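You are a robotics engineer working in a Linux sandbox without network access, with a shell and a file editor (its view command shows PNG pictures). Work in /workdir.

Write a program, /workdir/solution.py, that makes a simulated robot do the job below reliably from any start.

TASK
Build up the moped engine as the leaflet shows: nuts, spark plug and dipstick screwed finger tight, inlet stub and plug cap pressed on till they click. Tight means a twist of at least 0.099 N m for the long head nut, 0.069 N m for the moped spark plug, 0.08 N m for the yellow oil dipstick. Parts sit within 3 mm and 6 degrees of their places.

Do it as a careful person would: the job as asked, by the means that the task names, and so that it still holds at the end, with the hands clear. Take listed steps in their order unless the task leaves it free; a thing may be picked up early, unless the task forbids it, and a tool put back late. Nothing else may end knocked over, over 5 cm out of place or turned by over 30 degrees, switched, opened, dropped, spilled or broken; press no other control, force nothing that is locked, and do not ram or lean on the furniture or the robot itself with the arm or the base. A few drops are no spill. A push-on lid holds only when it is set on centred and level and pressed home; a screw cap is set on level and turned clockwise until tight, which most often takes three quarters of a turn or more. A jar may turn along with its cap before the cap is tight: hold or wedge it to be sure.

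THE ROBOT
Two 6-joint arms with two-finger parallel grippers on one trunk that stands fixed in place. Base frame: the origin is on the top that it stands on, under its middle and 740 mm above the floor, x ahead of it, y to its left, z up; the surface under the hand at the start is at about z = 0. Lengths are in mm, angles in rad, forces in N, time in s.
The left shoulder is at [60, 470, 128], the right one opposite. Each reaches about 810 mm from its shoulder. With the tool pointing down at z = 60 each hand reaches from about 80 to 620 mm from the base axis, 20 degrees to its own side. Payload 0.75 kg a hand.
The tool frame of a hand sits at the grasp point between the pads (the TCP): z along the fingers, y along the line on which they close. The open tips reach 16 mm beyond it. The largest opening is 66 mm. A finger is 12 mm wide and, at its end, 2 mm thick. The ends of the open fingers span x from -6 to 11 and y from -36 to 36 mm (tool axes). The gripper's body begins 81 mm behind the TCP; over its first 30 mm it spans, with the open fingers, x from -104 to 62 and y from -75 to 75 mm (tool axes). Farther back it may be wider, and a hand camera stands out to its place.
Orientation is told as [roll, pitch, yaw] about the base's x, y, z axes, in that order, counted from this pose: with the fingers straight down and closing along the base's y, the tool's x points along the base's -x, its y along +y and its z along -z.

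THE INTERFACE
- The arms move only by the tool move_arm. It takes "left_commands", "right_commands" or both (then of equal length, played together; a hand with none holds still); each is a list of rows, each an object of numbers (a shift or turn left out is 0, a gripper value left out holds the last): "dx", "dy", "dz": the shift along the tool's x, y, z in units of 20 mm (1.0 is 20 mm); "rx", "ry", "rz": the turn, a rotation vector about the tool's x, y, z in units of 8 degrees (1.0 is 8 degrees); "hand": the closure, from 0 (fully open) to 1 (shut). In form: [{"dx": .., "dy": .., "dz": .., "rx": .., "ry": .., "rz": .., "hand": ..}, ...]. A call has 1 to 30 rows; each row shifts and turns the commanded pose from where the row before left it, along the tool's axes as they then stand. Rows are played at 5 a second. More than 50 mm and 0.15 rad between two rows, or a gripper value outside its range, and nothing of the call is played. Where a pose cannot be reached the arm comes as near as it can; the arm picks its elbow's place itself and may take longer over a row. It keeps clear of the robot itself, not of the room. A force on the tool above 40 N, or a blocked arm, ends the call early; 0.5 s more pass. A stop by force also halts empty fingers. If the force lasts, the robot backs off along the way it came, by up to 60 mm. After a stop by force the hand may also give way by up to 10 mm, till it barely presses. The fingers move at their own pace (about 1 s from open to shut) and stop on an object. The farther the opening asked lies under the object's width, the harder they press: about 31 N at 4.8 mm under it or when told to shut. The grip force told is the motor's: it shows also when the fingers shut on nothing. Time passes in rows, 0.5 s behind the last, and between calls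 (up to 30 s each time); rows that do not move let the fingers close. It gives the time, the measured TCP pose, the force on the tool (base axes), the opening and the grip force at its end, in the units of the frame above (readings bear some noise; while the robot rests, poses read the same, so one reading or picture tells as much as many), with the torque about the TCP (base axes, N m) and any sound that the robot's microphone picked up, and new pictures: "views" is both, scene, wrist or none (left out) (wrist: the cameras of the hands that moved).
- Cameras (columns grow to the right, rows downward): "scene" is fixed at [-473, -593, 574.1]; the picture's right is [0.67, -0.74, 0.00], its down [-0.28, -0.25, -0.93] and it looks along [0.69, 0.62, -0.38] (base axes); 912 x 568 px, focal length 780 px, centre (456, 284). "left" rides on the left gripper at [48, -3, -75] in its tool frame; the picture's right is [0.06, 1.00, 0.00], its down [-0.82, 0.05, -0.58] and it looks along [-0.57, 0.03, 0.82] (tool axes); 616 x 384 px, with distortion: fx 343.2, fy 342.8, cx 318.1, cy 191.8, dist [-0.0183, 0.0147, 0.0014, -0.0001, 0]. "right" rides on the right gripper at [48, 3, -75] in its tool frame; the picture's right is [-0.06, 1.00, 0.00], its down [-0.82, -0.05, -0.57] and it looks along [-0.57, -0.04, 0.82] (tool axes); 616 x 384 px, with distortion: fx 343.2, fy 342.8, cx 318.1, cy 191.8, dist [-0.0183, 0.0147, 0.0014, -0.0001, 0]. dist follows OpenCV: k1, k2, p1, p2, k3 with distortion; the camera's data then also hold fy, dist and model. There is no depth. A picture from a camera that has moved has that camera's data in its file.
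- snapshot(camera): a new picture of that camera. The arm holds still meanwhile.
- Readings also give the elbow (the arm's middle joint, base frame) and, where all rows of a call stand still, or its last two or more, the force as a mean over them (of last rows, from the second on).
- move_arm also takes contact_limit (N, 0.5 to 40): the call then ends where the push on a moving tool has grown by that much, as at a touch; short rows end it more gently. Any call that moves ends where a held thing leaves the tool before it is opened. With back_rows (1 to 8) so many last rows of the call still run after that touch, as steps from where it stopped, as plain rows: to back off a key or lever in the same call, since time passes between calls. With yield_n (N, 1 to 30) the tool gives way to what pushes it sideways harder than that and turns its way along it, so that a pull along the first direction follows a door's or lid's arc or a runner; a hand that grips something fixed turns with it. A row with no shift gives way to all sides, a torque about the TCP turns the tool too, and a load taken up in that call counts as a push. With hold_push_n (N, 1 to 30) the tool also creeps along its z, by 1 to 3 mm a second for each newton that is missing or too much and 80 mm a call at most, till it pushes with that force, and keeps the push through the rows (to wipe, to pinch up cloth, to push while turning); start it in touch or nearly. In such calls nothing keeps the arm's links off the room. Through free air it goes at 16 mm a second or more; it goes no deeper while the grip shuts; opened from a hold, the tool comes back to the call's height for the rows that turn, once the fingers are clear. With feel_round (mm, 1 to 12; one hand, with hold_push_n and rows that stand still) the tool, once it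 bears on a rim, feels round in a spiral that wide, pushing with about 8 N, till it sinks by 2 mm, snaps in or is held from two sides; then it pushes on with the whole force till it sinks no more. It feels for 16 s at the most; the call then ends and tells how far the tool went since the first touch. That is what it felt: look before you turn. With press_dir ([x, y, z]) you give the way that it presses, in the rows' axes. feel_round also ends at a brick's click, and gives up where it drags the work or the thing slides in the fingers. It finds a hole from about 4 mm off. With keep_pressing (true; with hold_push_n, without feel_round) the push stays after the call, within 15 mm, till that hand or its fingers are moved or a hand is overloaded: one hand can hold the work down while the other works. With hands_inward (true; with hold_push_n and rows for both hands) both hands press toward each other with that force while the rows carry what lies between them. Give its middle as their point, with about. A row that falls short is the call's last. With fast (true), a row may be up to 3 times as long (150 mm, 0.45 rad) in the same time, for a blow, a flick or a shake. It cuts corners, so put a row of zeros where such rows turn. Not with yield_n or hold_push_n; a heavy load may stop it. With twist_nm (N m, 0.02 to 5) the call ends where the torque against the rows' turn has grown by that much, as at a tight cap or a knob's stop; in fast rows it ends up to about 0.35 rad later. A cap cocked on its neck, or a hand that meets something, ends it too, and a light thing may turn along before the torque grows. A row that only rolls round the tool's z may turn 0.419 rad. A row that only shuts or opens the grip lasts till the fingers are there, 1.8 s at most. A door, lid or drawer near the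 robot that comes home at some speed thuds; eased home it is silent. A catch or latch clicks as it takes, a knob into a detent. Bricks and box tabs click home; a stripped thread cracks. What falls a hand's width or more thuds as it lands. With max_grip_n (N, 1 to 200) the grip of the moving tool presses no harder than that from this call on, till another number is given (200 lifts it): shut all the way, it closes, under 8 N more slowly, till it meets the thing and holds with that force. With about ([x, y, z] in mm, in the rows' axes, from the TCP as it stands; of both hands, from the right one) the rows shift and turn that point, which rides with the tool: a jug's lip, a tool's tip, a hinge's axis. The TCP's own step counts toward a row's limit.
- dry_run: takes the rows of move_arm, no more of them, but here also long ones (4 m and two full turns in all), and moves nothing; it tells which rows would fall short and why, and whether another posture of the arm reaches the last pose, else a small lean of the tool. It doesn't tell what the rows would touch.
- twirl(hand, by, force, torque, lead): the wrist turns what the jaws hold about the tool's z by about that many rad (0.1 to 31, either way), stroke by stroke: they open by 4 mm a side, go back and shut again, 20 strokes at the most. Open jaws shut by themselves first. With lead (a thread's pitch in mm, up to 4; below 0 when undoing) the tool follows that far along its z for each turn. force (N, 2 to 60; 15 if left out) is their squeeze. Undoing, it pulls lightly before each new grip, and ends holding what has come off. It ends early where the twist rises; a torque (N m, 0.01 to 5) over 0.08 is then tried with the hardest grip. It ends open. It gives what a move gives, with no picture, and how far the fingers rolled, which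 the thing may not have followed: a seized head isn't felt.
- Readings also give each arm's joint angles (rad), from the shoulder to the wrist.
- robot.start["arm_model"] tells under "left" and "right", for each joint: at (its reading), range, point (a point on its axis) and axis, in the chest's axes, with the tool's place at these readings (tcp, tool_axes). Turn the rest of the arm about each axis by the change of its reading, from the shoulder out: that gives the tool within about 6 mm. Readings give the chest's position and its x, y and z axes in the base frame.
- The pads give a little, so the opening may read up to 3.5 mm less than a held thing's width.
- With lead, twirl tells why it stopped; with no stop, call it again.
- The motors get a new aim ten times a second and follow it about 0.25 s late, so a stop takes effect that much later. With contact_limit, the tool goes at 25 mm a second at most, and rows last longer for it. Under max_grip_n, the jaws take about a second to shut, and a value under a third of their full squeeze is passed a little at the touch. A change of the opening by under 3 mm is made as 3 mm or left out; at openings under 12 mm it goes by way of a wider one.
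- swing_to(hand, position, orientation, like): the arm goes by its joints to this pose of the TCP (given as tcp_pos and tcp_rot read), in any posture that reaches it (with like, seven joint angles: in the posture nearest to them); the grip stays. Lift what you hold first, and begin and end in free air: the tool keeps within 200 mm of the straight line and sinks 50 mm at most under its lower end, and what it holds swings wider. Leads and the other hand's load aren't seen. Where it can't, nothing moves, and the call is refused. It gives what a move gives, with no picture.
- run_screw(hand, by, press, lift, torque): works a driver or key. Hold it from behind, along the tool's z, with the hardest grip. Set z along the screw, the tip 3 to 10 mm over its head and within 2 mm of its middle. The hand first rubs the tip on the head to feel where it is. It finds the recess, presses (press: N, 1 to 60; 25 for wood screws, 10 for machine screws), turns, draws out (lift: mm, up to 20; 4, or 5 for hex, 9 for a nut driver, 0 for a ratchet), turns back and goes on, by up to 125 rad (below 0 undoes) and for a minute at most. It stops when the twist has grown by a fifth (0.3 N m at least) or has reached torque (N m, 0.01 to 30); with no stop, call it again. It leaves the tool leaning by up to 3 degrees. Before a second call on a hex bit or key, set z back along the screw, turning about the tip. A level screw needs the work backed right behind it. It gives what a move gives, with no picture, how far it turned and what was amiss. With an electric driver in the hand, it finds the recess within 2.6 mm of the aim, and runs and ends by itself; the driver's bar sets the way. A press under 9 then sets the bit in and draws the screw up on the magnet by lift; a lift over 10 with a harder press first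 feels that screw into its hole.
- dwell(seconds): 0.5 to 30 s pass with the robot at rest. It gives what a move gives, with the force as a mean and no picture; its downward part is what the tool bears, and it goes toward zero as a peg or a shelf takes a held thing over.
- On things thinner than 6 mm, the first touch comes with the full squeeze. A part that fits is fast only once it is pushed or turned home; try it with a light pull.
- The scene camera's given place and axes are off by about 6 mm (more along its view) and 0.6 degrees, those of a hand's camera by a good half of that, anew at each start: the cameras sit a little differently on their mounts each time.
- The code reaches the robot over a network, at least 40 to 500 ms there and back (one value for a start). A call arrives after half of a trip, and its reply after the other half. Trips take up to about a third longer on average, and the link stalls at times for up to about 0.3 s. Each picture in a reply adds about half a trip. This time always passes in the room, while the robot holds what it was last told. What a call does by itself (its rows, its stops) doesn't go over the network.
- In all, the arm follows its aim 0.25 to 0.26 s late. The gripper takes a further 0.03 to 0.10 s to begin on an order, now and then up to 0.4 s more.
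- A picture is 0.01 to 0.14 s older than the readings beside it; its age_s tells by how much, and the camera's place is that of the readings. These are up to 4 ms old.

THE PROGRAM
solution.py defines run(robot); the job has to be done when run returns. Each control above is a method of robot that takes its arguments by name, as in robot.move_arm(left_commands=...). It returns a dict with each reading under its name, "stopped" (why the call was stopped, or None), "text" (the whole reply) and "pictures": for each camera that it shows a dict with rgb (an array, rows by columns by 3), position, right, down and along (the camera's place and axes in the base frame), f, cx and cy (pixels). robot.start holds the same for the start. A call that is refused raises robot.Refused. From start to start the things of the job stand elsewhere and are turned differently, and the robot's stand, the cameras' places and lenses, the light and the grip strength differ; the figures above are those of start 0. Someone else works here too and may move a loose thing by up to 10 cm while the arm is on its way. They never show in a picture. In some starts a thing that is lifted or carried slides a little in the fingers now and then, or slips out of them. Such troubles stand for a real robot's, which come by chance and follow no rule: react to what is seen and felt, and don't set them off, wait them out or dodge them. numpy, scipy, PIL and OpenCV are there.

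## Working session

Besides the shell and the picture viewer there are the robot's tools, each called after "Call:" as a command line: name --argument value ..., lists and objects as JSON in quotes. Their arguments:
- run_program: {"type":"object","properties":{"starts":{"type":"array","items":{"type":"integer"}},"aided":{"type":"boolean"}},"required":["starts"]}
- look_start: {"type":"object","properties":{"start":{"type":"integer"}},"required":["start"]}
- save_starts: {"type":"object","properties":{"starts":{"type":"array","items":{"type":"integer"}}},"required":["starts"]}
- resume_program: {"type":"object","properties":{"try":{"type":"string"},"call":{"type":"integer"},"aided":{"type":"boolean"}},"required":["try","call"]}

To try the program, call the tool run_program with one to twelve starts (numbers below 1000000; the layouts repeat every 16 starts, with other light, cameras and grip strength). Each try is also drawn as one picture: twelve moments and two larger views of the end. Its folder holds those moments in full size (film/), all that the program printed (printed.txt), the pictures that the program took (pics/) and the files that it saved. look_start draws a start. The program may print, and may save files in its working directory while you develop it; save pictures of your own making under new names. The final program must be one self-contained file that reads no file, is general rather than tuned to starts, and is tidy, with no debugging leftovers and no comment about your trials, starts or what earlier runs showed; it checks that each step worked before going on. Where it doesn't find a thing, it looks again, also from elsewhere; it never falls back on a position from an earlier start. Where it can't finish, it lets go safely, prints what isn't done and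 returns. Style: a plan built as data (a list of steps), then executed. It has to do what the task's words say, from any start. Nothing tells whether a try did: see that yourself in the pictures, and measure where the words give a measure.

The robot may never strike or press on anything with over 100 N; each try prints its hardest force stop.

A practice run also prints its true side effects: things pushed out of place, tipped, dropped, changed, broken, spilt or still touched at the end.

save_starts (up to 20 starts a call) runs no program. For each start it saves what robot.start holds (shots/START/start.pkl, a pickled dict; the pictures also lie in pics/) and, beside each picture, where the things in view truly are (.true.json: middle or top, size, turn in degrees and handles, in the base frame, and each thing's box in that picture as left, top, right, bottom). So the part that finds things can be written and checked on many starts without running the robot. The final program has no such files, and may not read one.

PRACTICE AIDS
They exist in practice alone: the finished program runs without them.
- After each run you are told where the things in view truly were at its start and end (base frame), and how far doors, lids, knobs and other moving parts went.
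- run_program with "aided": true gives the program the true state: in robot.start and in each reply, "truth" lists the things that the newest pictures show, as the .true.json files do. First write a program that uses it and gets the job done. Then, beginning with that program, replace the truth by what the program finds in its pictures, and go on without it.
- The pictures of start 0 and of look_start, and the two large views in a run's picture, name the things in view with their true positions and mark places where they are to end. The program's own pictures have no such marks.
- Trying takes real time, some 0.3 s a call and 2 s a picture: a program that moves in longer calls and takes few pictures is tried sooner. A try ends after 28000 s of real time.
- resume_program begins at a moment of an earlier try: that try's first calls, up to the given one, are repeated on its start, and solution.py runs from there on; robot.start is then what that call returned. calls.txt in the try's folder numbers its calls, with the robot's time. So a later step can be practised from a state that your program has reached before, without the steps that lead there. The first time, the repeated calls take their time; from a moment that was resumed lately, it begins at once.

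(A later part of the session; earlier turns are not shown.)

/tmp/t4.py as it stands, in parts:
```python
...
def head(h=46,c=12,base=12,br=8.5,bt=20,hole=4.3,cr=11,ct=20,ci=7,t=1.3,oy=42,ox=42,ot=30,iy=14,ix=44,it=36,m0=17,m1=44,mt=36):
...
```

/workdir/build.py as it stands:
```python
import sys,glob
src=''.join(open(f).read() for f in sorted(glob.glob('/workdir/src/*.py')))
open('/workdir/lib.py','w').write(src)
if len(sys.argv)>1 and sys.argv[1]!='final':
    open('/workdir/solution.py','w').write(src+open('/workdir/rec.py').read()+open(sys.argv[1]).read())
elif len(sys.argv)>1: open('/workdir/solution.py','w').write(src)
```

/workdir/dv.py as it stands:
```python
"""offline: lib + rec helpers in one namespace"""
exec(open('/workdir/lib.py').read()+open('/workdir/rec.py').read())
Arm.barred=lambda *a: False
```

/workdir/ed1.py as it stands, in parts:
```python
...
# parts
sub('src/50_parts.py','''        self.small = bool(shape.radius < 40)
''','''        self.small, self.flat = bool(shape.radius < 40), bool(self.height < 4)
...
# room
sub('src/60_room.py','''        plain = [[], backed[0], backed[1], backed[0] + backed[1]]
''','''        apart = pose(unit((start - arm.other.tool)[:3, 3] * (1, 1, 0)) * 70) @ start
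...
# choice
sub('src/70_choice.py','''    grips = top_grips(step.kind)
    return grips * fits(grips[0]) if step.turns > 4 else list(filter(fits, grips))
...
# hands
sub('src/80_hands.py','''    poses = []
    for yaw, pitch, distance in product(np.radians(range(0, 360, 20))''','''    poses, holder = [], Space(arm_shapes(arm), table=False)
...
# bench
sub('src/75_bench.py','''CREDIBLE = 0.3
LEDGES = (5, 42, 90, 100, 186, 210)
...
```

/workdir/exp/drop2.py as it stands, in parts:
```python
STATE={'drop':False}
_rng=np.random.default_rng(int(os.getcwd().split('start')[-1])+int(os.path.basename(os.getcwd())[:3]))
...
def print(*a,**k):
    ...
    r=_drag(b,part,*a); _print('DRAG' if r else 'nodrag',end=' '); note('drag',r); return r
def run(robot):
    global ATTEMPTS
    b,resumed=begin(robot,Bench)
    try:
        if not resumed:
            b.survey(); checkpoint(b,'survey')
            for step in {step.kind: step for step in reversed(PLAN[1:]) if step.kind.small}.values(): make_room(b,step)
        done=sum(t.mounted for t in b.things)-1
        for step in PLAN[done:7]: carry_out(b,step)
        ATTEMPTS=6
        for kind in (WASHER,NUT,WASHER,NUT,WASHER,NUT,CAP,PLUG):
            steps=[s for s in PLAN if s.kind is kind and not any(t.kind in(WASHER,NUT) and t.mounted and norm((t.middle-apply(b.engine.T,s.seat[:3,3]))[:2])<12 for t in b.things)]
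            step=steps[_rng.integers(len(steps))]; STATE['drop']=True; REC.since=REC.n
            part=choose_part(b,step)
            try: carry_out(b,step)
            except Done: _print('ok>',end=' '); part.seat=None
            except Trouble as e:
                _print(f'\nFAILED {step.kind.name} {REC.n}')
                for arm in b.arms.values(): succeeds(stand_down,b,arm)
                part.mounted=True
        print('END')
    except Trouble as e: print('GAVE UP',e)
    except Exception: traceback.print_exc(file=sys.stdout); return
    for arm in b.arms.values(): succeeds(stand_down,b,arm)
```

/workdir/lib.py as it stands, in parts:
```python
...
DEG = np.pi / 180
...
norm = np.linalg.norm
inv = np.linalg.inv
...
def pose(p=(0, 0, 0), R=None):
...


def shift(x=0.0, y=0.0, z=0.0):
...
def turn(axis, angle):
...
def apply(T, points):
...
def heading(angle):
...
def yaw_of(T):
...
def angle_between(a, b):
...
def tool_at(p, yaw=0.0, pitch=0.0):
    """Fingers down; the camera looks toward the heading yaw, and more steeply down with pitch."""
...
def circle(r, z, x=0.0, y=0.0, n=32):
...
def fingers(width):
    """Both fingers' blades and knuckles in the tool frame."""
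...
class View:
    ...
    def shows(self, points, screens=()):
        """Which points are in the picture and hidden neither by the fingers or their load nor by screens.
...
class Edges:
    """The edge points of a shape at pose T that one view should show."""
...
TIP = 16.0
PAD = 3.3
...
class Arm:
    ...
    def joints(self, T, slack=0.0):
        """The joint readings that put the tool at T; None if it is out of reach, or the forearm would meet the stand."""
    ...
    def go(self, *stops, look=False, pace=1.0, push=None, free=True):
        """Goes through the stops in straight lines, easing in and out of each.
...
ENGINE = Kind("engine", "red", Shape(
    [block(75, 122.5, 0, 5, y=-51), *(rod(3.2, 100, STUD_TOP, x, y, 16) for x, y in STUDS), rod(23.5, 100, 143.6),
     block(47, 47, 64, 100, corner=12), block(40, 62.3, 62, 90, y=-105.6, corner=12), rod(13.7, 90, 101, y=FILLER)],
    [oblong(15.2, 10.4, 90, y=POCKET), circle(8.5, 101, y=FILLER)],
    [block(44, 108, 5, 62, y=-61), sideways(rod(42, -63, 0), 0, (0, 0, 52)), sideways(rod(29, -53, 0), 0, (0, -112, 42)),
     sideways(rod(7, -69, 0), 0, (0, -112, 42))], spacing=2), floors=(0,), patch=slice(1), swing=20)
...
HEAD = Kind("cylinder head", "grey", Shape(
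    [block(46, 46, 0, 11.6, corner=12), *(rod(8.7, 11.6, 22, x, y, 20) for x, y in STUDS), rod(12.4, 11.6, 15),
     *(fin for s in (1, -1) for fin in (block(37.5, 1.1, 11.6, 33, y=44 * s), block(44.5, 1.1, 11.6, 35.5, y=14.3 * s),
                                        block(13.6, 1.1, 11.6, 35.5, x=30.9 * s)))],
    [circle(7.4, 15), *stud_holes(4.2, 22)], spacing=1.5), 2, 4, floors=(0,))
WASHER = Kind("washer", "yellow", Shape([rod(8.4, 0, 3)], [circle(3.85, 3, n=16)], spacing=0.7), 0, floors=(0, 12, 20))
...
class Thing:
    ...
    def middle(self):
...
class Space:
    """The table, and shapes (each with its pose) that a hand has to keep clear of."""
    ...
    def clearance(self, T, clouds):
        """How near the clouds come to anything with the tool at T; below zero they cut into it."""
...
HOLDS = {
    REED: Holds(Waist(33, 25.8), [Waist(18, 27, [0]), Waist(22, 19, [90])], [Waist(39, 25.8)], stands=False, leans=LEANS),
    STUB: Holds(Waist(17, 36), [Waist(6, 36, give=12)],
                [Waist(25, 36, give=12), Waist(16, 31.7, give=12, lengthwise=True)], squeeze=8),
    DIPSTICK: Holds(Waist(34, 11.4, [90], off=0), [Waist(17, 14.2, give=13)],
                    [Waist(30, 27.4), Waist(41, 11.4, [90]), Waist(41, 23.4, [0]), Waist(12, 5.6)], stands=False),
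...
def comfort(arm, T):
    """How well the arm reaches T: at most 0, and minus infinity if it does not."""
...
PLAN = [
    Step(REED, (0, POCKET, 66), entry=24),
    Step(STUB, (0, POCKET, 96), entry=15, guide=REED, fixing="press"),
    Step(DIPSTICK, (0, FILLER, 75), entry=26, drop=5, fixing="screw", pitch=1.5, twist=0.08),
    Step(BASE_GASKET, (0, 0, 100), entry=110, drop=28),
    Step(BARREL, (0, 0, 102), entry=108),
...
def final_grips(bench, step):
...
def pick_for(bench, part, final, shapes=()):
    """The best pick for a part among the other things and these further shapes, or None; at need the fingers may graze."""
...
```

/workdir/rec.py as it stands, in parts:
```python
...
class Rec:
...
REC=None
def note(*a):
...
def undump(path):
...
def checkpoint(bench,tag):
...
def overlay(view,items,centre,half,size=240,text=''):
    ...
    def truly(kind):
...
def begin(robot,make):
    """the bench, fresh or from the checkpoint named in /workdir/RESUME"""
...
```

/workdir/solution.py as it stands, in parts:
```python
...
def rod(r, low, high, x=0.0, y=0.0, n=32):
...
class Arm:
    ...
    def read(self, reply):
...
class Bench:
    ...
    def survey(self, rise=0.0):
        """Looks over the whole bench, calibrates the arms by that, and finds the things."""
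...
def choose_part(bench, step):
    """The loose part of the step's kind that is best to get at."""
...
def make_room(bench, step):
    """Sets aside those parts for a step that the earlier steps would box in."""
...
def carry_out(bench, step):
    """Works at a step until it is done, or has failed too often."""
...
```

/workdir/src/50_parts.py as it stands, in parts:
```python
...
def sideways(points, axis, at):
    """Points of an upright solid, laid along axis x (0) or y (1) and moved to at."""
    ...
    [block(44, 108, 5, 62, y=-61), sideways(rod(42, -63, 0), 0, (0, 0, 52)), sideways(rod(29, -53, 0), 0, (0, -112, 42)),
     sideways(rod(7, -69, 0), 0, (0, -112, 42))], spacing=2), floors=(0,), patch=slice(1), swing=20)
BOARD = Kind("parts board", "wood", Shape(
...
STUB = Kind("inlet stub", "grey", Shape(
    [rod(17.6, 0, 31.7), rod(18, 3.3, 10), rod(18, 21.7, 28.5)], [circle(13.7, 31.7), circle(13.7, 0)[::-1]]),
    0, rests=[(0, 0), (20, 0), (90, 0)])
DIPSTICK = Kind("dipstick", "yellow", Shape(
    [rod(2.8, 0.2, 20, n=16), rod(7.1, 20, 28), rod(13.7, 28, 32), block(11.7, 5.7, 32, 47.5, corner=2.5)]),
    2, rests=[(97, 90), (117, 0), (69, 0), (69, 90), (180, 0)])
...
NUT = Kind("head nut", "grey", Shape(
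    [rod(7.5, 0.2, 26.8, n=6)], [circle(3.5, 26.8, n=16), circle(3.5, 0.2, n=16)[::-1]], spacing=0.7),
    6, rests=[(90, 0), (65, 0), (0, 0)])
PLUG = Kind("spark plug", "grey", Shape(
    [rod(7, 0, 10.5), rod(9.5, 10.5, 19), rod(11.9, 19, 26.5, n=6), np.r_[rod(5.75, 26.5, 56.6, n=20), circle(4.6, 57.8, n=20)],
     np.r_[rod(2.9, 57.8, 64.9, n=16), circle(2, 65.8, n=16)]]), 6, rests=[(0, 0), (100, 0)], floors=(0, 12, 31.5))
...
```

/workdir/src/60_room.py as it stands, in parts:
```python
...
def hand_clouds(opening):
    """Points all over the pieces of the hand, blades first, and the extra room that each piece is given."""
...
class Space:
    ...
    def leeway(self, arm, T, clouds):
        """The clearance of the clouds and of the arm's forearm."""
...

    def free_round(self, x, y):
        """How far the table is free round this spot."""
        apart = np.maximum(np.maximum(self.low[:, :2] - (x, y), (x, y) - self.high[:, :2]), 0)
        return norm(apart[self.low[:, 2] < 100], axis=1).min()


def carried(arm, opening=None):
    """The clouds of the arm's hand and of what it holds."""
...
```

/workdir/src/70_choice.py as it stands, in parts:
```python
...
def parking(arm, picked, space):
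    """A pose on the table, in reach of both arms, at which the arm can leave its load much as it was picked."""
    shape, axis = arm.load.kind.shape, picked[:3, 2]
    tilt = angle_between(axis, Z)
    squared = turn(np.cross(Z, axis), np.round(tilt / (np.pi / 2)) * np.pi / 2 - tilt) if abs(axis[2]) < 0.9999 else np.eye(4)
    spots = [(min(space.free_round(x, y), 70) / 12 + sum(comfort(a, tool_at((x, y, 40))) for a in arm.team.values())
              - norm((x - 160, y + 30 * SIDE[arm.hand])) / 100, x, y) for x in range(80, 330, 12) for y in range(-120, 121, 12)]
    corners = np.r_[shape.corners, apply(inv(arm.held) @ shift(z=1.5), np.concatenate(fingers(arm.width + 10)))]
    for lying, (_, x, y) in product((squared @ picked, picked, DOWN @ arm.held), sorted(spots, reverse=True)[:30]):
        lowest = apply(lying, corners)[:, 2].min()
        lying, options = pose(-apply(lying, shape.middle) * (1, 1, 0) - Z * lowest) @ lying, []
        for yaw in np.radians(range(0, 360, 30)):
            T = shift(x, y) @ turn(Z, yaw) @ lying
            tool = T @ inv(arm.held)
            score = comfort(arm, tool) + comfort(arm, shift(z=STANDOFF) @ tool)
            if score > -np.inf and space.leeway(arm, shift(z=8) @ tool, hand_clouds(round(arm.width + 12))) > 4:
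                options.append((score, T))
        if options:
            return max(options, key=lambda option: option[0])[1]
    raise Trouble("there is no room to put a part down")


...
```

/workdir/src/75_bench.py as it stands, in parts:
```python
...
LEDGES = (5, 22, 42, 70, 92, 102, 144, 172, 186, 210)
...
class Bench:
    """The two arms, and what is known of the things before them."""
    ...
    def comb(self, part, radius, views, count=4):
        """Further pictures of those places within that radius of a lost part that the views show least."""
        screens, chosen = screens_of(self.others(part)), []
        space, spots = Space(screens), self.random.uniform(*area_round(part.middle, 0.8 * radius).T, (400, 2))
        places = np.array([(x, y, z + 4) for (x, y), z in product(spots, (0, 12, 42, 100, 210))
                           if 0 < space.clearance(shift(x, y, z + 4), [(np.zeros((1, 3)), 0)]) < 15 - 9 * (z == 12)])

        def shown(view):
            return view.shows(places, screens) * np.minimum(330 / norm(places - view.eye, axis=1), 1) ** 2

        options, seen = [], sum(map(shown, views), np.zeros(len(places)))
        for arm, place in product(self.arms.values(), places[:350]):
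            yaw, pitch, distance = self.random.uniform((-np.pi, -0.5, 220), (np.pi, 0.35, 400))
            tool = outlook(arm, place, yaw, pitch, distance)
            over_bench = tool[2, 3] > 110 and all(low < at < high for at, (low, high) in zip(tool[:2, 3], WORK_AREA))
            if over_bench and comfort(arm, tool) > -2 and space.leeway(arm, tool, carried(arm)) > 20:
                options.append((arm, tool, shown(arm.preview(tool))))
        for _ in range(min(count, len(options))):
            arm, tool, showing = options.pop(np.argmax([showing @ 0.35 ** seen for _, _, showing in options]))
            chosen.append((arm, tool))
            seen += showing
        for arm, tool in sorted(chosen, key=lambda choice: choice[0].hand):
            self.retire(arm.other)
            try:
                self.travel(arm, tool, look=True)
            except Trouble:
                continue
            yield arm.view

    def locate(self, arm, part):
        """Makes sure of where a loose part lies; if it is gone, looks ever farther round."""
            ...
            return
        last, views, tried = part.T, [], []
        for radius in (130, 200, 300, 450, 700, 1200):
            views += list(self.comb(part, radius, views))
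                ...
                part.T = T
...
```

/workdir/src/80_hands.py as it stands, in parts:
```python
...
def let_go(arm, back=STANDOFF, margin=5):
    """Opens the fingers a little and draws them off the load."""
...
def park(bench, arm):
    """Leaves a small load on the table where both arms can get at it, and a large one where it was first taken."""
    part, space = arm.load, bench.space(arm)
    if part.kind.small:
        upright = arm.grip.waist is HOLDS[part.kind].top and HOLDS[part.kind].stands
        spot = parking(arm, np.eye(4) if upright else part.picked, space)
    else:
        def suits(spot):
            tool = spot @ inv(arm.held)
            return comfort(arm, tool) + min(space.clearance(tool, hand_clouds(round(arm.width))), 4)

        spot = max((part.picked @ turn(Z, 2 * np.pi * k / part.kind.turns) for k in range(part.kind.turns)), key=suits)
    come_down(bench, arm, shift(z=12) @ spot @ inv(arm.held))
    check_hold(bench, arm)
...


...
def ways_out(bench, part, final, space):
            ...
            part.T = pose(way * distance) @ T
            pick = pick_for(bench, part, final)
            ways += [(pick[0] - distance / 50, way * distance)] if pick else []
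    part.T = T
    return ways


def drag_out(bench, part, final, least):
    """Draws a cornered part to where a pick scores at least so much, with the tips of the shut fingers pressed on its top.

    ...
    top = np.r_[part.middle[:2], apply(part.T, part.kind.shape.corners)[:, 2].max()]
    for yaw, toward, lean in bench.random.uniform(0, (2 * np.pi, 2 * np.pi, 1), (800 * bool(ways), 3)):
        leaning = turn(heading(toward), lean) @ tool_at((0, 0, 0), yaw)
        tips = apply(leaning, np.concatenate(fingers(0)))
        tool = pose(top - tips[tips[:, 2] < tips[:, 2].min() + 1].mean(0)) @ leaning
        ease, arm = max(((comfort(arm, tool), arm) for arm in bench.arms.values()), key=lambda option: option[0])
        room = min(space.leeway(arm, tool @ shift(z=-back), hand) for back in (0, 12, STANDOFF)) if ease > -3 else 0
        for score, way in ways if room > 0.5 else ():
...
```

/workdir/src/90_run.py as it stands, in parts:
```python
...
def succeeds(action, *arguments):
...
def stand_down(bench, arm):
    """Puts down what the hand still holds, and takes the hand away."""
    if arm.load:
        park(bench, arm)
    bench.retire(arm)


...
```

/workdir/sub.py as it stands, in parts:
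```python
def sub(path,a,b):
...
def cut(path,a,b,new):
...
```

View /tmp/m.png

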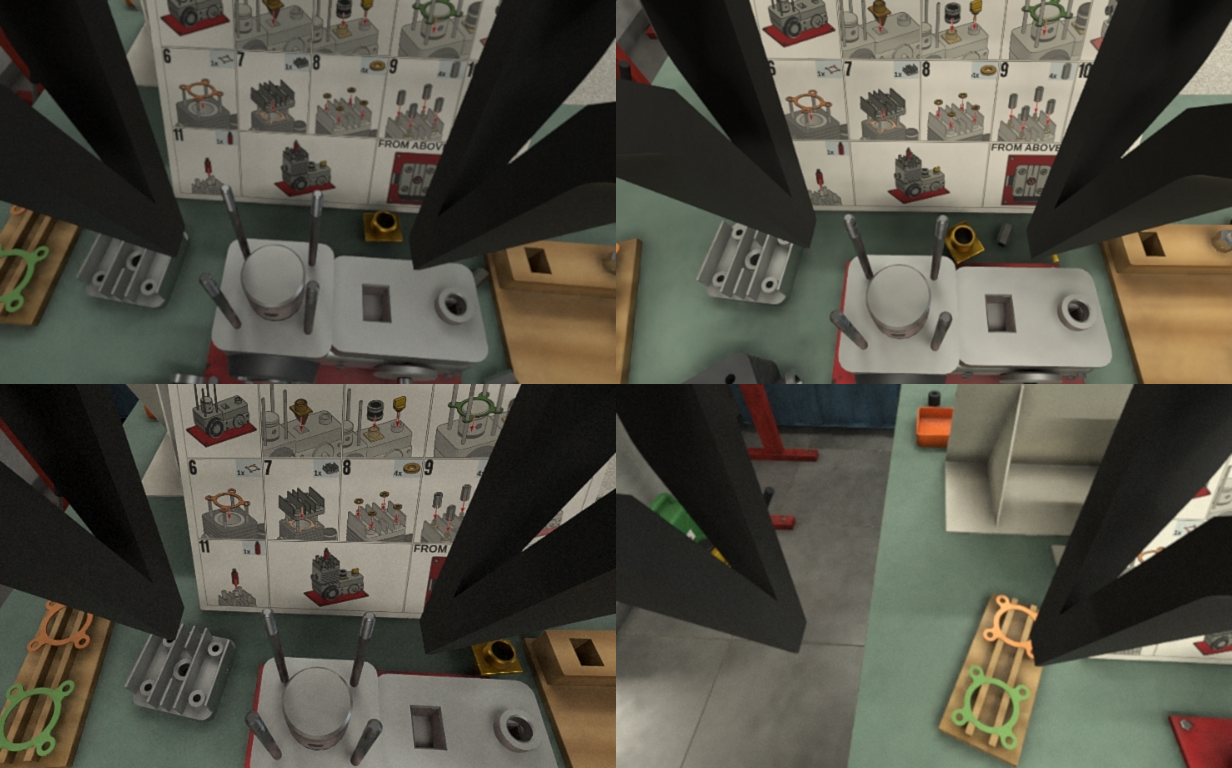

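```bash
cd /workdir && python3 build.py && cat > st.py <<'E'
"""offline: a bench from an old checkpoint, brought up to the present classes"""
from dv import *
import glob
def bench_at(path):
    b=undump(path)
    for t in b.things:
        for k,v in (('lost',False),('seat',None),('picked',t.T),('fitter',None),('guided',False),('misses',[]),('fast',False)): t.__dict__.setdefault(k,v)
    for a in b.arms.values():
        a.__dict__.setdefault('heard',''); a.__dict__.setdefault('span',a.width)
    b.__dict__.setdefault('random',np.random.default_rng(0))
    return b
def draw(view,items,scale=1):
    im=(255*(view.rgb/255.)**.7).astype(np.uint8); im=cv2.resize(im,None,fx=scale,fy=scale,interpolation=cv2.INTER_CUBIC)
    for shape,T,col in items:
        for p in (Edges(shape,T,view).uv+0.5)*scale-0.5: cv2.circle(im,(int(p[0]*16),int(p[1]*16)),8,col,-1,cv2.LINE_AA,4)
    return im[::-1,::-1,::-1].copy()
def sheet(ims,cols=2):
    while len(ims)%cols: ims.append(ims[0]*0)
    cv2.imwrite('/tmp/m.png',np.vstack([np.hstack(ims[i:i+cols]) for i in range(0,len(ims),cols)]))
E
cat > an50.py <<'E'
from st import *
best=[]
for run in ('037_start8','035_start11','037_start9'):
    cks=sorted(glob.glob(f'runs/{run}/ck/*.pkl'),key=lambda p:int(p.split('/')[-1][:-4])); b=bench_at(cks[0]); E=b.engine.T
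    print([ (t.kind.name if t.kind else None) for t in b.things][:8])
    for f in sorted(glob.glob(f'runs/{run}/dbg/*.pkl')):
        if 'search' in f: continue
        try: d=undump(f)
        except Exception as e: continue
        for v in d[2]:
            if np.allclose(v.tool,np.eye(4)): continue
            for k,c in enumerate(((-63,59,12),(63,59,12),(-63,-161,12),(63,-161,12))):
                p=apply(E,c)
                if v.shows(p[None]+np.array([[0,0,0],[10,0,0],[-10,0,0],[0,10,0],[0,-10,0.]]),[(ENGINE.shape,E)]).all(): best.append((k,norm(v.eye-p),v,E,p))
ims=[]
for k in range(4):
    seen=[]
    for _,d,v,E,p in sorted((x for x in best if x[0]==k),key=lambda x:x[1]):
        if all(norm(v.eye-e)>60 for e in seen) and len(seen)<4:
            seen.append(v.eye); ims.append(overlay(v,[(ENGINE.shape,E,(),(255,0,255))],p,45,320,f'{k} {d:.0f}')[:,:,::-1])
sheet(ims,4)
E
OMP_NUM_THREADS=1 python3 an50.py 2>&1 | tail
```

```text
  File "/workdir/an50.py", line 21, in <module>
    sheet(ims,4)
    ~~~~~^^^^^^^
  File "/workdir/st.py", line 19, in sheet
    cv2.imwrite('/tmp/m.png',np.vstack([np.hstack(ims[i:i+cols]) for i in range(0,len(ims),cols)]))
                             ~~~~~~~~~^^^^^^^^^^^^^^^^^^^^^^^^^^^^^^^^^^^^^^^^^^^^^^^^^^^^^^^^^^^^
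    return _nx.concatenate(arrs, 0, dtype=dtype, casting=casting)
           ~~~~~~~~~~~~~~~^^^^^^^^^^^^^^^^^^^^^^^^^^^^^^^^^^^^^^^
ValueError: need at least one array to concatenate
```

View /tmp/m.png

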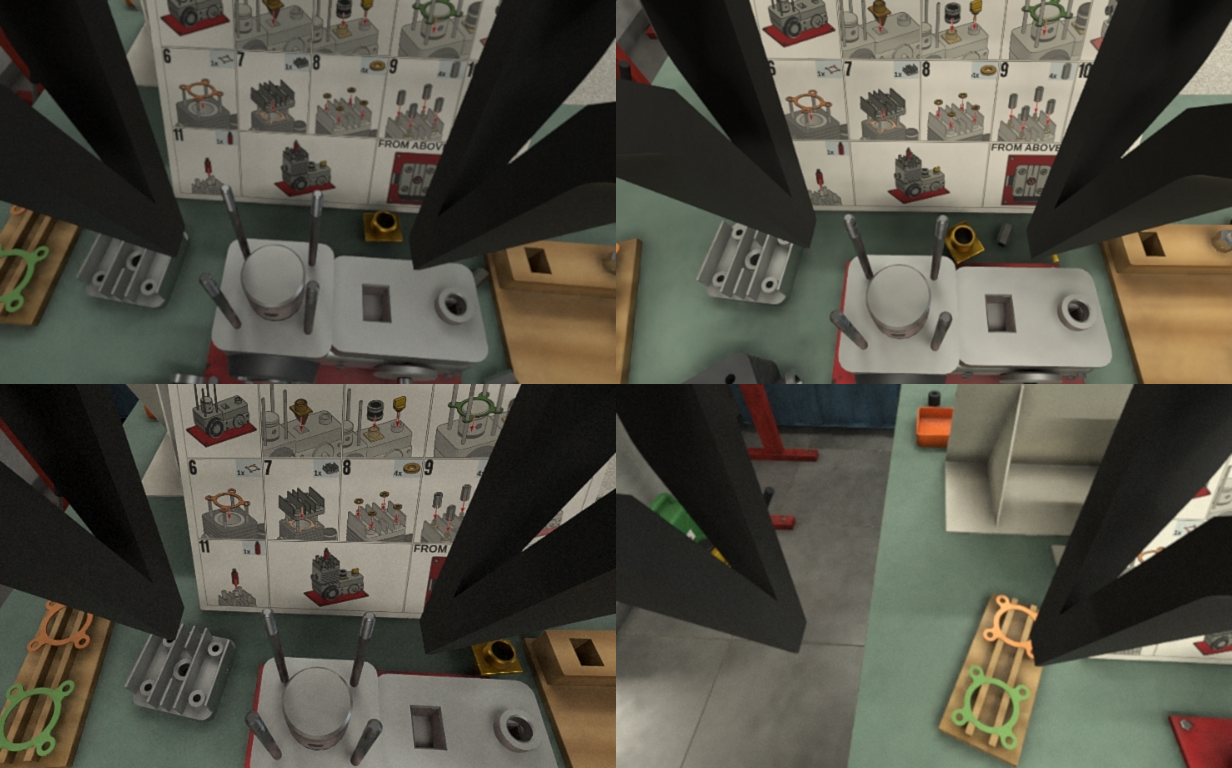

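```bash
cd /workdir && ls runs/037_start8/dbg | head -5; ls runs/037_start8/dbg | sed 's/.*\.//' | sort | uniq -c; ls runs/037_start8; find runs -name '*.pkl' -path '*dbg*' | cut -d/ -f2 | sort | uniq -c; find runs -name 'log.pkl' -size +1M | head -30; cat > /tmp/b.py <<'E'
import sys; sys.path.insert(0,'/workdir')
from st import *
f=sorted(glob.glob('/workdir/runs/037_start8/dbg/*.pkl'))
if f: d=undump(f[0]); print(len(d))
b=bench_at('/workdir/runs/037_start8/ck/453.pkl'); print([(t.kind and t.kind.name,t.mounted) for t in b.things])
E
python3 /tmp/b.py 2>&1 | tail -5 | cut -c1-900
```

```text
0034_001.jpg
0042_002.jpg
0042_002.pkl
0044_003.jpg
0044_003.pkl
    332 jpg
    127 pkl
calls.txt
ck
dbg
film.png
log.txt
printed.txt
solution.py
      4 015_start1
     47 016_start1
     19 019_start1
     20 024_start1
     26 025_start1
     10 026_start1
     17 028_start1
      2 029_start0
     23 029_start1
      2 029_start2
     25 029_start3
     26 029_start4
     19 029_start5
     44 029_start6
     22 029_start7
    101 032_start0
      9 032_start1
     85 032_start2
     38 032_start3
     79 032_start4
    101 032_start5
     48 032_start6
     51 032_start7
     53 033_start0
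    130 033_start1
    181 033_start2
     27 033_start3
    132 033_start4
     88 033_start5
     90 033_start6
    122 033_start7
     21 035_start10
    107 035_start11
     16 035_start12
     30 035_start13
     39 035_start14
     29 035_start15
     30 035_start8
      9 035_start9
     51 036_start13
     35 036_start14
      5 036_start15
      8 036_start6
     35 036_start7
     48 036_start8
      9 037_start0
      6 037_start10
    474 037_start12
     27 037_start13
    474 037_start14
     46 037_start15
    127 037_start8
     60 037_start9
runs/012_start10/log.pkl
runs/011_start3/log.pkl
runs/012_start14/log.pkl
runs/032_start2/log.pkl
runs/008_start0/log.pkl
runs/012_start13/log.pkl
runs/011_start6/log.pkl
runs/011_start7/log.pkl
runs/003_start0/log.pkl
runs/012_start9/log.pkl
runs/012_start15/log.pkl
runs/011_start1/log.pkl
runs/037_start9/log.pkl
runs/006_start0/log.pkl
runs/009_start1/log.pkl
runs/011_start5/log.pkl
runs/009_start0/log.pkl
runs/012_start11/log.pkl
runs/032_start6/log.pkl
runs/011_start4/log.pkl
runs/012_start12/log.pkl
runs/032_start4/log.pkl
runs/011_start0/log.pkl
runs/007_start0/log.pkl
runs/033_start3/log.pkl
runs/033_start6/log.pkl
runs/011_start2/log.pkl
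runs/012_start8/log.pkl
runs/037_start15/log.pkl
runs/004_start0/log.pkl
3
[("robot's stand", False), ('engine', True), ('job next door', False), ('leaflet', False), ('parts board', False), ('gasket rack', False), ('barrel', True), ('cylinder head', True), ('green base gasket', True), ('copper head gasket', True), ('plug cap', False), ('dipstick', True), ('reed block', True), ('inlet stub', True), ('spark plug', False), ('washer', False), ('washer', False), ('washer', False), ('washer', False), ('head nut', False), ('head nut', False), ('head nut', False), ('head nut', False)]
```

```bash
cd /workdir && sed -i 's/if np.allclose(v.tool,np.eye(4)): continue/v.place()/; /print(\[/d' an50.py && sed -i "s/('037_start8','035_start11','037_start9')/('037_start8','035_start11','037_start9','033_start2','033_start4','033_start7')/" an50.py && OMP_NUM_THREADS=1 python3 an50.py 2>&1 | tail -3; cat off.py | head -30
```

```text
"""offline: rebuild Views from a run's log"""
import pickle, numpy as np, cv2
from lib import *
import lib
np.set_printoptions(suppress=True,linewidth=200,precision=2)
class Fake:
    def __init__(s,start): s.start=start
def load(run):
    log=pickle.load(open(f'/workdir/runs/{run}/log.pkl','rb')); cal=pickle.load(open(f'/workdir/runs/{run}/cal.pkl','rb'))
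    r=Fake(log[0][2]); arms={}
    for h in SIDE:
        a=arms[h]=Arm(r,h,arms); a.offsets,a.mount,a.told_mount=cal[h][:3]; a.base=cal[h][3] if len(cal[h])>3 else np.eye(4)
    V={}
    for i,(n,kw,rep) in enumerate(log[1:],1):
        for h,p in rep.get('pictures',{}).items():
            if h in arms:
                a=arms[h]; a.read(rep); a.q=joints_near(h,camera_pose(p)@inv(a.told_mount),a.q); V[i]=View(a,p)
    return V,log
def tri(obs):
    """obs: (view,u,v) in rot180 raw picture coords"""
    A=np.zeros((3,3));b=np.zeros(3)
    for v,x,y in obs:
        d=v.rays([615-x,383-y]); M=np.eye(3)-np.outer(d,d); A+=M; b+=M@v.eye
    P=np.linalg.solve(A,b)
    return P,max(norm(v.project(P)-[615-x,383-y]) for v,x,y in obs)
def draw(items,views,out='/tmp/m.png',cols=3,size=600,pad=1.25,screens=(),both=False,rot=True,half=None):
    """items: list of (shape,T); crop round first"""
    tiles=[]
    for v in views:
        uv=v.project(apply(items[0][1],items[0][0].corners)); lo,hi=np.clip(uv.min(0),0,v.size),np.clip(uv.max(0),0,v.size)
```

View /tmp/m.png

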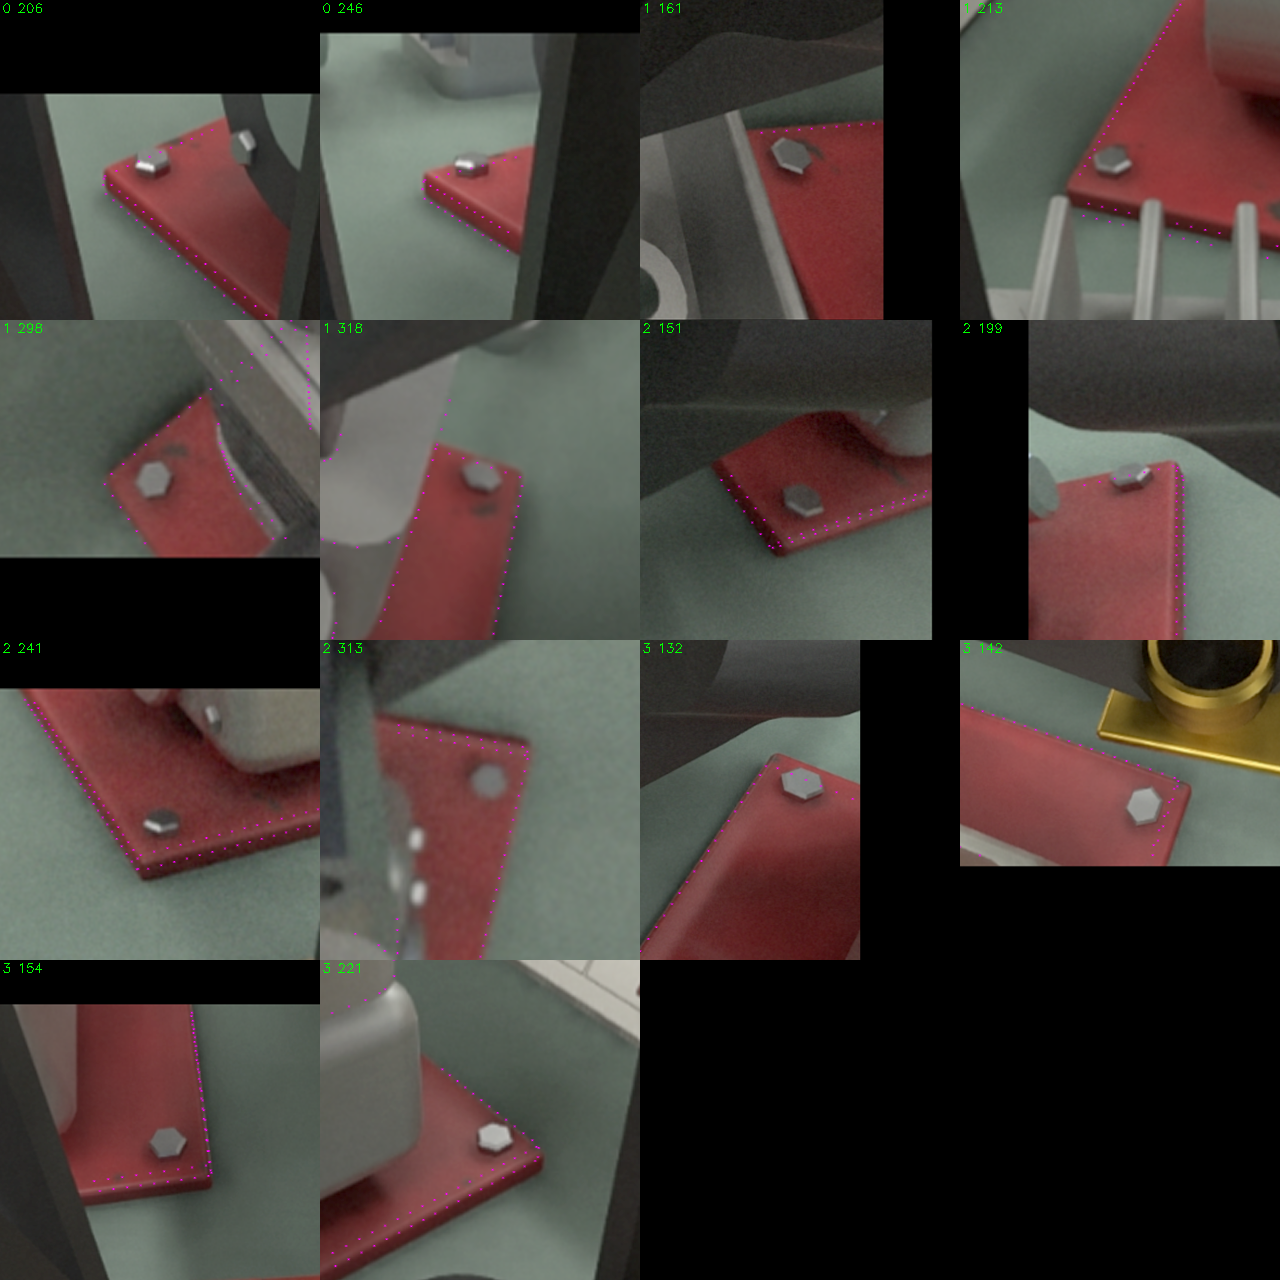

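```bash
cd /workdir && cat > an51.py <<'E'
from st import *
b=bench_at('runs/037_start8/ck/453.pkl'); head=next(t for t in b.things if t.kind is HEAD); head.T=b.engine.T@shift(z=174)
H=head.T; print(b.engine.T[:3,3],yaw_of(b.engine.T)/DEG)
w=next(t for t in b.things if t.kind is WASHER); final=final_grips(b,PLAN[7]); sp=Space([(HEAD.shape,H)])
for y in (34,31.5,29,26.5,24,4,0,-4,-24,-26.5,-29,-31.5,-34):
    row=[]
    for x in (-12,-10,-8,-4,0,4,8,10,12):
        w.T=H@shift(x,y,11.7 if abs(y)>10 else 15.1)
        if sp.clearance(w.T,[(WASHER.shape.cloud,0)])<-0.3: row.append('    .    '); continue
        p=pick_for(b,w,final); row.append(f'{p[0]:5.1f}/{round(angle_between((p[4]@p[2].T)[:3,2],-Z)/DEG):2d} ' if p else '   ---   ')
    print(f'{y:6.1f}',*row)
E
OMP_NUM_THREADS=1 python3 an51.py 2>&1 | tail -20
```

```text
[295.49 103.97   0.54] 0.31572114063844353
  34.0  -9.3/ 1   -9.3/ 1   -9.3/ 1   -7.8/ 1  -12.6/19   -7.8/ 1   -9.3/ 1   -9.3/ 1   -9.3/ 1 
  31.5     .     -10.3/ 1  -10.3/ 1   -5.4/ 1   -3.4/ 1   -5.4/ 1  -10.2/ 1  -10.2/ 1      .    
  29.0     .     -10.0/ 1  -10.0/ 1   -5.4/ 1   -3.2/ 1   -5.4/ 1  -10.0/ 1  -10.0/ 1      .    
  26.5     .     -10.5/ 1  -10.4/ 1   -6.1/ 1   -5.2/ 1   -6.1/ 1  -10.5/ 1  -10.5/ 1      .    
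  24.0     .      -6.9/ 1   -6.9/ 1   -6.9/ 1   -9.6/21   -6.9/ 1   -6.9/ 1   -6.9/ 1      .    
   4.0     .         .      -9.4/ 1   -9.4/ 1   -7.7/ 1   -9.4/ 1   -9.4/ 1      .         .    
   0.0     .         .     -10.1/ 1   -8.6/ 1   -7.7/ 1   -8.6/ 1  -10.1/ 1      .         .    
  -4.0     .         .      -9.4/ 1   -9.4/ 1   -8.5/ 1   -9.4/ 1   -9.4/ 1      .         .    
 -24.0     .      -6.9/ 1   -6.9/ 1   -6.9/ 1  -15.4/19   -6.9/ 1   -6.9/ 1   -6.9/ 1      .    
 -26.5     .     -10.4/ 1  -10.4/ 1   -5.4/ 1   -4.5/ 1   -5.4/ 1  -10.4/ 1  -10.4/ 1      .    
 -29.0     .     -10.0/ 1  -10.0/ 1   -5.4/ 1   -2.7/ 1   -5.4/ 1  -10.0/ 1  -10.0/ 1      .    
 -31.5     .     -10.6/ 1  -10.6/ 1   -5.4/ 1   -4.4/ 1   -5.4/ 1  -10.5/ 1  -10.5/ 1      .    
 -34.0  -9.4/ 1   -9.4/ 1   -9.4/ 1   -8.8/ 1  -11.0/21   -8.7/ 1   -9.3/ 1   -9.3/ 1   -9.3/ 1 
```

```bash
cd /workdir && cat sub.py && cat > ed_tmp.py <<'E'
from sub import *
sub('src/60_room.py','''    def free_round(self, x, y):''','''    def bears(self, point):
        """Tells whether something could lie at this point: there is room over it, and a solid thing under it."""
        over, under = ([(np.array([point + Z * z]), 0)] for z in (4, -5))
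        return self.clearance(np.eye(4), under) < 0 < self.clearance(np.eye(4), over)

    def free_round(self, x, y):''')
sub('src/75_bench.py','''        places = np.array([(x, y, z + 4) for (x, y), z in product(spots, (0, 12, 42, 100, 210))
                           if 0 < space.clearance(shift(x, y, z + 4), [(np.zeros((1, 3)), 0)]) < 15 - 9 * (z == 12)])
''','''        places = np.array([(x, y, z + 3) for (x, y), z in product(spots, (0, 12, *LEDGES)) if space.bears((x, y, z))]).reshape(-1, 3)
''')
sub('src/75_bench.py','for radius in (130, 200, 300, 450, 700, 1200):','for radius in (70, 130, 200, 300, 450, 700, 1200):')
sub('src/75_bench.py','self.random.uniform((-np.pi, -0.5, 220), (np.pi, 0.35, 400))','self.random.uniform((-np.pi, -0.5, min(100 + radius, 220)), (np.pi, 0.45, 400))')
sub('src/80_hands.py','''        while reach < 60 and space.clearance(pose(way * (reach + 4)), core) > needed \\
                and space.clearance(pose(way * (reach + 9)), ground) < 0:
            reach += 4
        for distance in range(reach, 7, -16):
''','''        while reach < 60 and space.clearance(pose(way * (reach + 2)), core) > needed \\
                and space.clearance(pose(way * (reach + 7)), ground) < 0:
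            reach += 2
        for distance in range(reach, 3, -max(reach // 4, 3)):
''')
sub('src/80_hands.py','''    for yaw, toward, lean in bench.random.uniform(0, (2 * np.pi, 2 * np.pi, 1), (800 * bool(ways), 3)):
        leaning = turn(heading(toward), lean) @ tool_at((0, 0, 0), yaw)
        tips = apply(leaning, np.concatenate(fingers(0)))
        tool = pose(top - tips[tips[:, 2] < tips[:, 2].min() + 1].mean(0)) @ leaning
        ease, arm = max(((comfort(arm, tool), arm) for arm in bench.arms.values()), key=lambda option: option[0])
''','''    for yaw, toward, side, lean, off in bench.random.uniform(0, (*[2 * np.pi] * 3, 1, 5 * part.kind.flat), (1500 * bool(ways), 5)):
        leaning = turn(heading(toward), lean ** 2) @ tool_at((0, 0, 0), yaw)
        tips = apply(leaning, np.concatenate(fingers(0)))
        tool = pose(top + off * heading(side) - tips[tips[:, 2] < tips[:, 2].min() + 1].mean(0)) @ leaning
        ease, arm = max(((comfort(arm, tool) - off / 3, arm) for arm in bench.arms.values()), key=lambda option: option[0])
''')
sub('src/80_hands.py','''        pick = pick_for(bench, part, final)
        cornered = part.kind.small and (pick is None or part.kind.flat and not pick[2].upright)
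''','''        pick, on_engine = pick_for(bench, part, final), part.middle[2] > 90
        cornered = part.kind.small and (pick is None or part.kind.flat and (on_engine or not pick[2].upright) or on_engine and part.misses)
''')
sub('src/80_hands.py','''    """Leaves a small load on the table where both arms can get at it, and a large one where it was first taken."""
    part, space = arm.load, bench.space(arm)
    if part.kind.small:
        upright = arm.grip.waist is HOLDS[part.kind].top and HOLDS[part.kind].stands
        spot = parking(arm, np.eye(4) if upright else part.picked, space)
    else:
        def suits(spot):
            tool = spot @ inv(arm.held)
            return comfort(arm, tool) + min(space.clearance(tool, hand_clouds(round(arm.width))), 4)

        spot = max((part.picked @ turn(Z, 2 * np.pi * k / part.kind.turns) for k in range(part.kind.turns)), key=suits)
''','''    """Leaves a large load where it was first taken, if the arm can, and any other on the table where both arms get at it."""
    def suits(spot):
        tool = spot @ inv(arm.held)
        return comfort(arm, tool) + comfort(arm, shift(z=20) @ tool) + min(space.clearance(tool, hand_clouds(round(arm.width))), 4)

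    part, space = arm.load, bench.space(arm)
    turns = 0 if part.kind.small else part.kind.turns
    spot = max((part.picked @ turn(Z, 2 * np.pi * k / turns) for k in range(turns)), key=suits, default=None)
    if spot is None or suits(spot) == -np.inf:
        upright = arm.grip.waist is HOLDS[part.kind].top and HOLDS[part.kind].stands
        spot = parking(arm, np.eye(4) if upright else part.picked, space)
''')
sub('src/70_choice.py','''            if score > -np.inf and space.leeway(arm, shift(z=8) @ tool, hand_clouds(round(arm.width + 12))) > 4:''',
'''            if score > -np.inf and space.leeway(arm, shift(z=8) @ tool, hand_clouds(round(arm.width + 12)) + carried(arm)[-1:]) > 4:''')
sub('src/90_run.py','''    """Puts down what the hand still holds, and takes the hand away."""
    if arm.load:
        park(bench, arm)
    bench.retire(arm)''','''    """Puts down what the hand still holds, at need right below it, and takes the hand away."""
    if arm.load and not succeeds(park, bench, arm) and arm.load:
        space, tool = bench.space(arm), arm.tool
        while space.clearance(shift(z=-2) @ tool, carried(arm)) > -1 and arm.joints(shift(z=-2) @ tool) is not None:
            tool = shift(z=-2) @ tool
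        arm.go(tool, pace=0.6, free=False)
        let_go(arm)
    bench.retire(arm)''')
E
python3 ed_tmp.py && python3 build.py && cat > an52.py <<'E'
from st import *
import dv,time
b=bench_at('runs/037_start8/ck/453.pkl'); head=next(t for t in b.things if t.kind is HEAD); head.T=b.engine.T@shift(z=174)
H=head.T
w=next(t for t in b.things if t.kind is WASHER); final=final_grips(b,PLAN[7])
class Stop(Exception): pass
def retire(s,arm):
    L=sys._getframe(1).f_locals; raise Stop(L['tool'],L['way'],len(L['options']),max(o[0] for o in L['options']),L['ways'][0][0])
Bench.retire=retire
for x,y in ((10,29),(12,34),(0,34),(0,24),(-10,24),(-10,-26.5),(5,-31),(0,0),(6,3)):
    w.T=H@shift(x,y,11.7 if abs(y)>10 else 15.1); p=pick_for(b,w,final); t=time.time()
    try: print(x,y,round(p[0],1),drag_out(b,w,final,p[0]+1),f'{time.time()-t:.0f}s')
    except Stop as e:
        tool,way,n,s,top=e.args; L=inv(H)@tool; print(x,y,round(p[0],1),'->',(np.array([x,y,0])+way@H[:3,:3]).round(1),n,round(s,1),round(top,1),'tip',apply(L,(PAD,0,TIP)).round(1),'z',L[:3,2],'y',L[:3,1],f'{time.time()-t:.0f}s')
E
OMP_NUM_THREADS=1 python3 an52.py 2>&1 | tail -20
```

```text
def sub(path,a,b):
    s=open(path).read(); assert s.count(a)==1,(path,s.count(a),a); open(path,'w').write(s.replace(a,b))
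def cut(path,a,b,new):
    s=open(path).read(); i=s.index(a); j=s.index(b,i+1) if b else len(s); open(path,'w').write(s[:i]+new+s[j:])
10 29 -10.0 -> [-2.  29.1  0. ] 931 1.0 -3.4 tip [ 4.8 28.1 15.6] z [-0.09 -0.04 -0.99] y [-0.09  1.   -0.03] 21s
12 34 -9.3 -> [ 0.4 31.   0. ] 217 -0.4 -3.0 tip [ 6.  33.5 15.9] z [-0.15  0.09 -0.98] y [0.07 0.99 0.08] 13s
0 34 -12.6 -> [-0. 30. -0.] 479 -0.3 -2.9 tip [ 0.3 31.7 15.1] z [-0.02 -0.01 -1.  ] y [ 0.    1.   -0.01] 22s
0 24 -9.6 -> [ 2.5 28.3  0. ] 361 -0.2 -2.9 tip [-5.3 24.1 15.6] z [-0.09 -0.15 -0.98] y [ 0.05 -0.99  0.14] 18s
-10 24 -6.9 -> [ 0.4 29.9  0. ] 79 -1.1 -3.0 tip [-3.9 25.8 15.6] z [ 0.09 -0.04 -0.99] y [ 0.05 -1.    0.05] 13s
-10 -26.5 -10.4 -> [  1.6 -29.7  -0.1] 655 0.3 -3.3 tip [-10.1 -27.   15.1] z [ 0.04  0.04 -1.  ] y [ 0.02 -1.   -0.04] 21s
5 -31 -7.5 -> [ -0.8 -29.4   0. ] 1036 1.1 -2.9 tip [  4.4 -30.8  15.1] z [-0.   -0.02 -1.  ] y [ 0.02  1.   -0.02] 29s
0 0 -7.7 -> [-0.  -6.  -0.1] 334 -2.6 -6.2 tip [-5.3  1.5 19.2] z [-0.13 -0.08 -0.99] y [ 0.01 -1.    0.08] 43s
6 3 -9.2 -> [4.  6.5 0. ] 465 -1.7 -5.1 tip [ 0.7  2.2 19.3] z [-0.18  0.21 -0.96] y [-0.1   0.97  0.24] 32s
```

```bash
cd /workdir && cat > ed_tmp.py <<'E'
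from sub import *
sub('src/50_parts.py','''     sideways(rod(7, -69, 0), 0, (0, -112, 42))], spacing=2), floors=(0,), patch=slice(1), swing=20)''',
'''     sideways(rod(7, -69, 0), 0, (0, -112, 42)), *(rod(5.5, 5, 8.5, x, y, 8) for x in (-65, 65) for y in (-163.5, 61.5))],
    spacing=2), floors=(0,), patch=slice(1), swing=20)''')
cut('exp/drop2.py','def run(robot):',None,'''def stray(b,part):
    c=[np.array(c) for c in truly(part.kind) if all(norm(t.middle-c)>9 for t in b.things if t.kind is part.kind and t is not part)]
    return c[0] if c else None
def run(robot):
    global ATTEMPTS
    b,resumed=begin(robot,Bench); t0=time.time(); N=int(os.getcwd().split('start')[-1])
    try:
        if not resumed:
            b.survey(); checkpoint(b,'survey')
            for step in {step.kind: step for step in reversed(PLAN[1:]) if step.kind.small}.values(): make_room(b,step)
        for step in PLAN[:7]:
            if (N in (9,10,13) or step.kind not in (STUB,DIPSTICK)) and not any(t.kind is step.kind and t.mounted for t in b.things): carry_out(b,step)
        ATTEMPTS=4
        for kind in (WASHER,NUT,WASHER,PLUG,WASHER,NUT,WASHER,NUT,WASHER,NUT,WASHER,NUT):
            if time.time()-t0>65*60: break
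            steps=[s for s in PLAN if s.kind is kind and not any(t.kind in(WASHER,NUT) and t.mounted and norm((t.middle-apply(b.engine.T,s.seat[:3,3]))[:2])<12 for t in b.things)]
            if not steps or all(t.mounted for t in b.things if t.kind is kind): continue
            step=steps[_rng.integers(len(steps))]; STATE['drop']=True; REC.since=REC.n; STATE['gone']=0
            part=choose_part(b,step)
            try: carry_out(b,step)
            except Done: _print('ok>',end=' '); part.seat=None
            except (Trouble,Gone) as e:
                c=stray(b,part); _print(f'\\nFAILED {step.kind.name} {REC.n}',c is not None and apply(inv(b.engine.T),c).round())
                for arm in b.arms.values(): succeeds(stand_down,b,arm)
                part.mounted=True
                if part.lost and c is not None: part.T,part.lost=pose(c-part.kind.shape.middle),False
        print('END')
    except Trouble as e: print('GAVE UP',e)
    except Exception: traceback.print_exc(file=sys.stdout); return
    for arm in b.arms.values(): succeeds(stand_down,b,arm)
class Gone(Exception): pass
_locate=Bench.locate
def locate(b,arm,part):
    try: return _locate(b,arm,part)
    except Trouble as e:
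        if 'not to be found' in str(e): note('GONE'); _print('GONE',end=' '); raise Gone
        raise
Bench.locate=locate
''')
E
python3 ed_tmp.py && python3 build.py exp/drop2.py && python3 -c "import ast;ast.parse(open('solution.py').read())"
```

```text
(no output)
```

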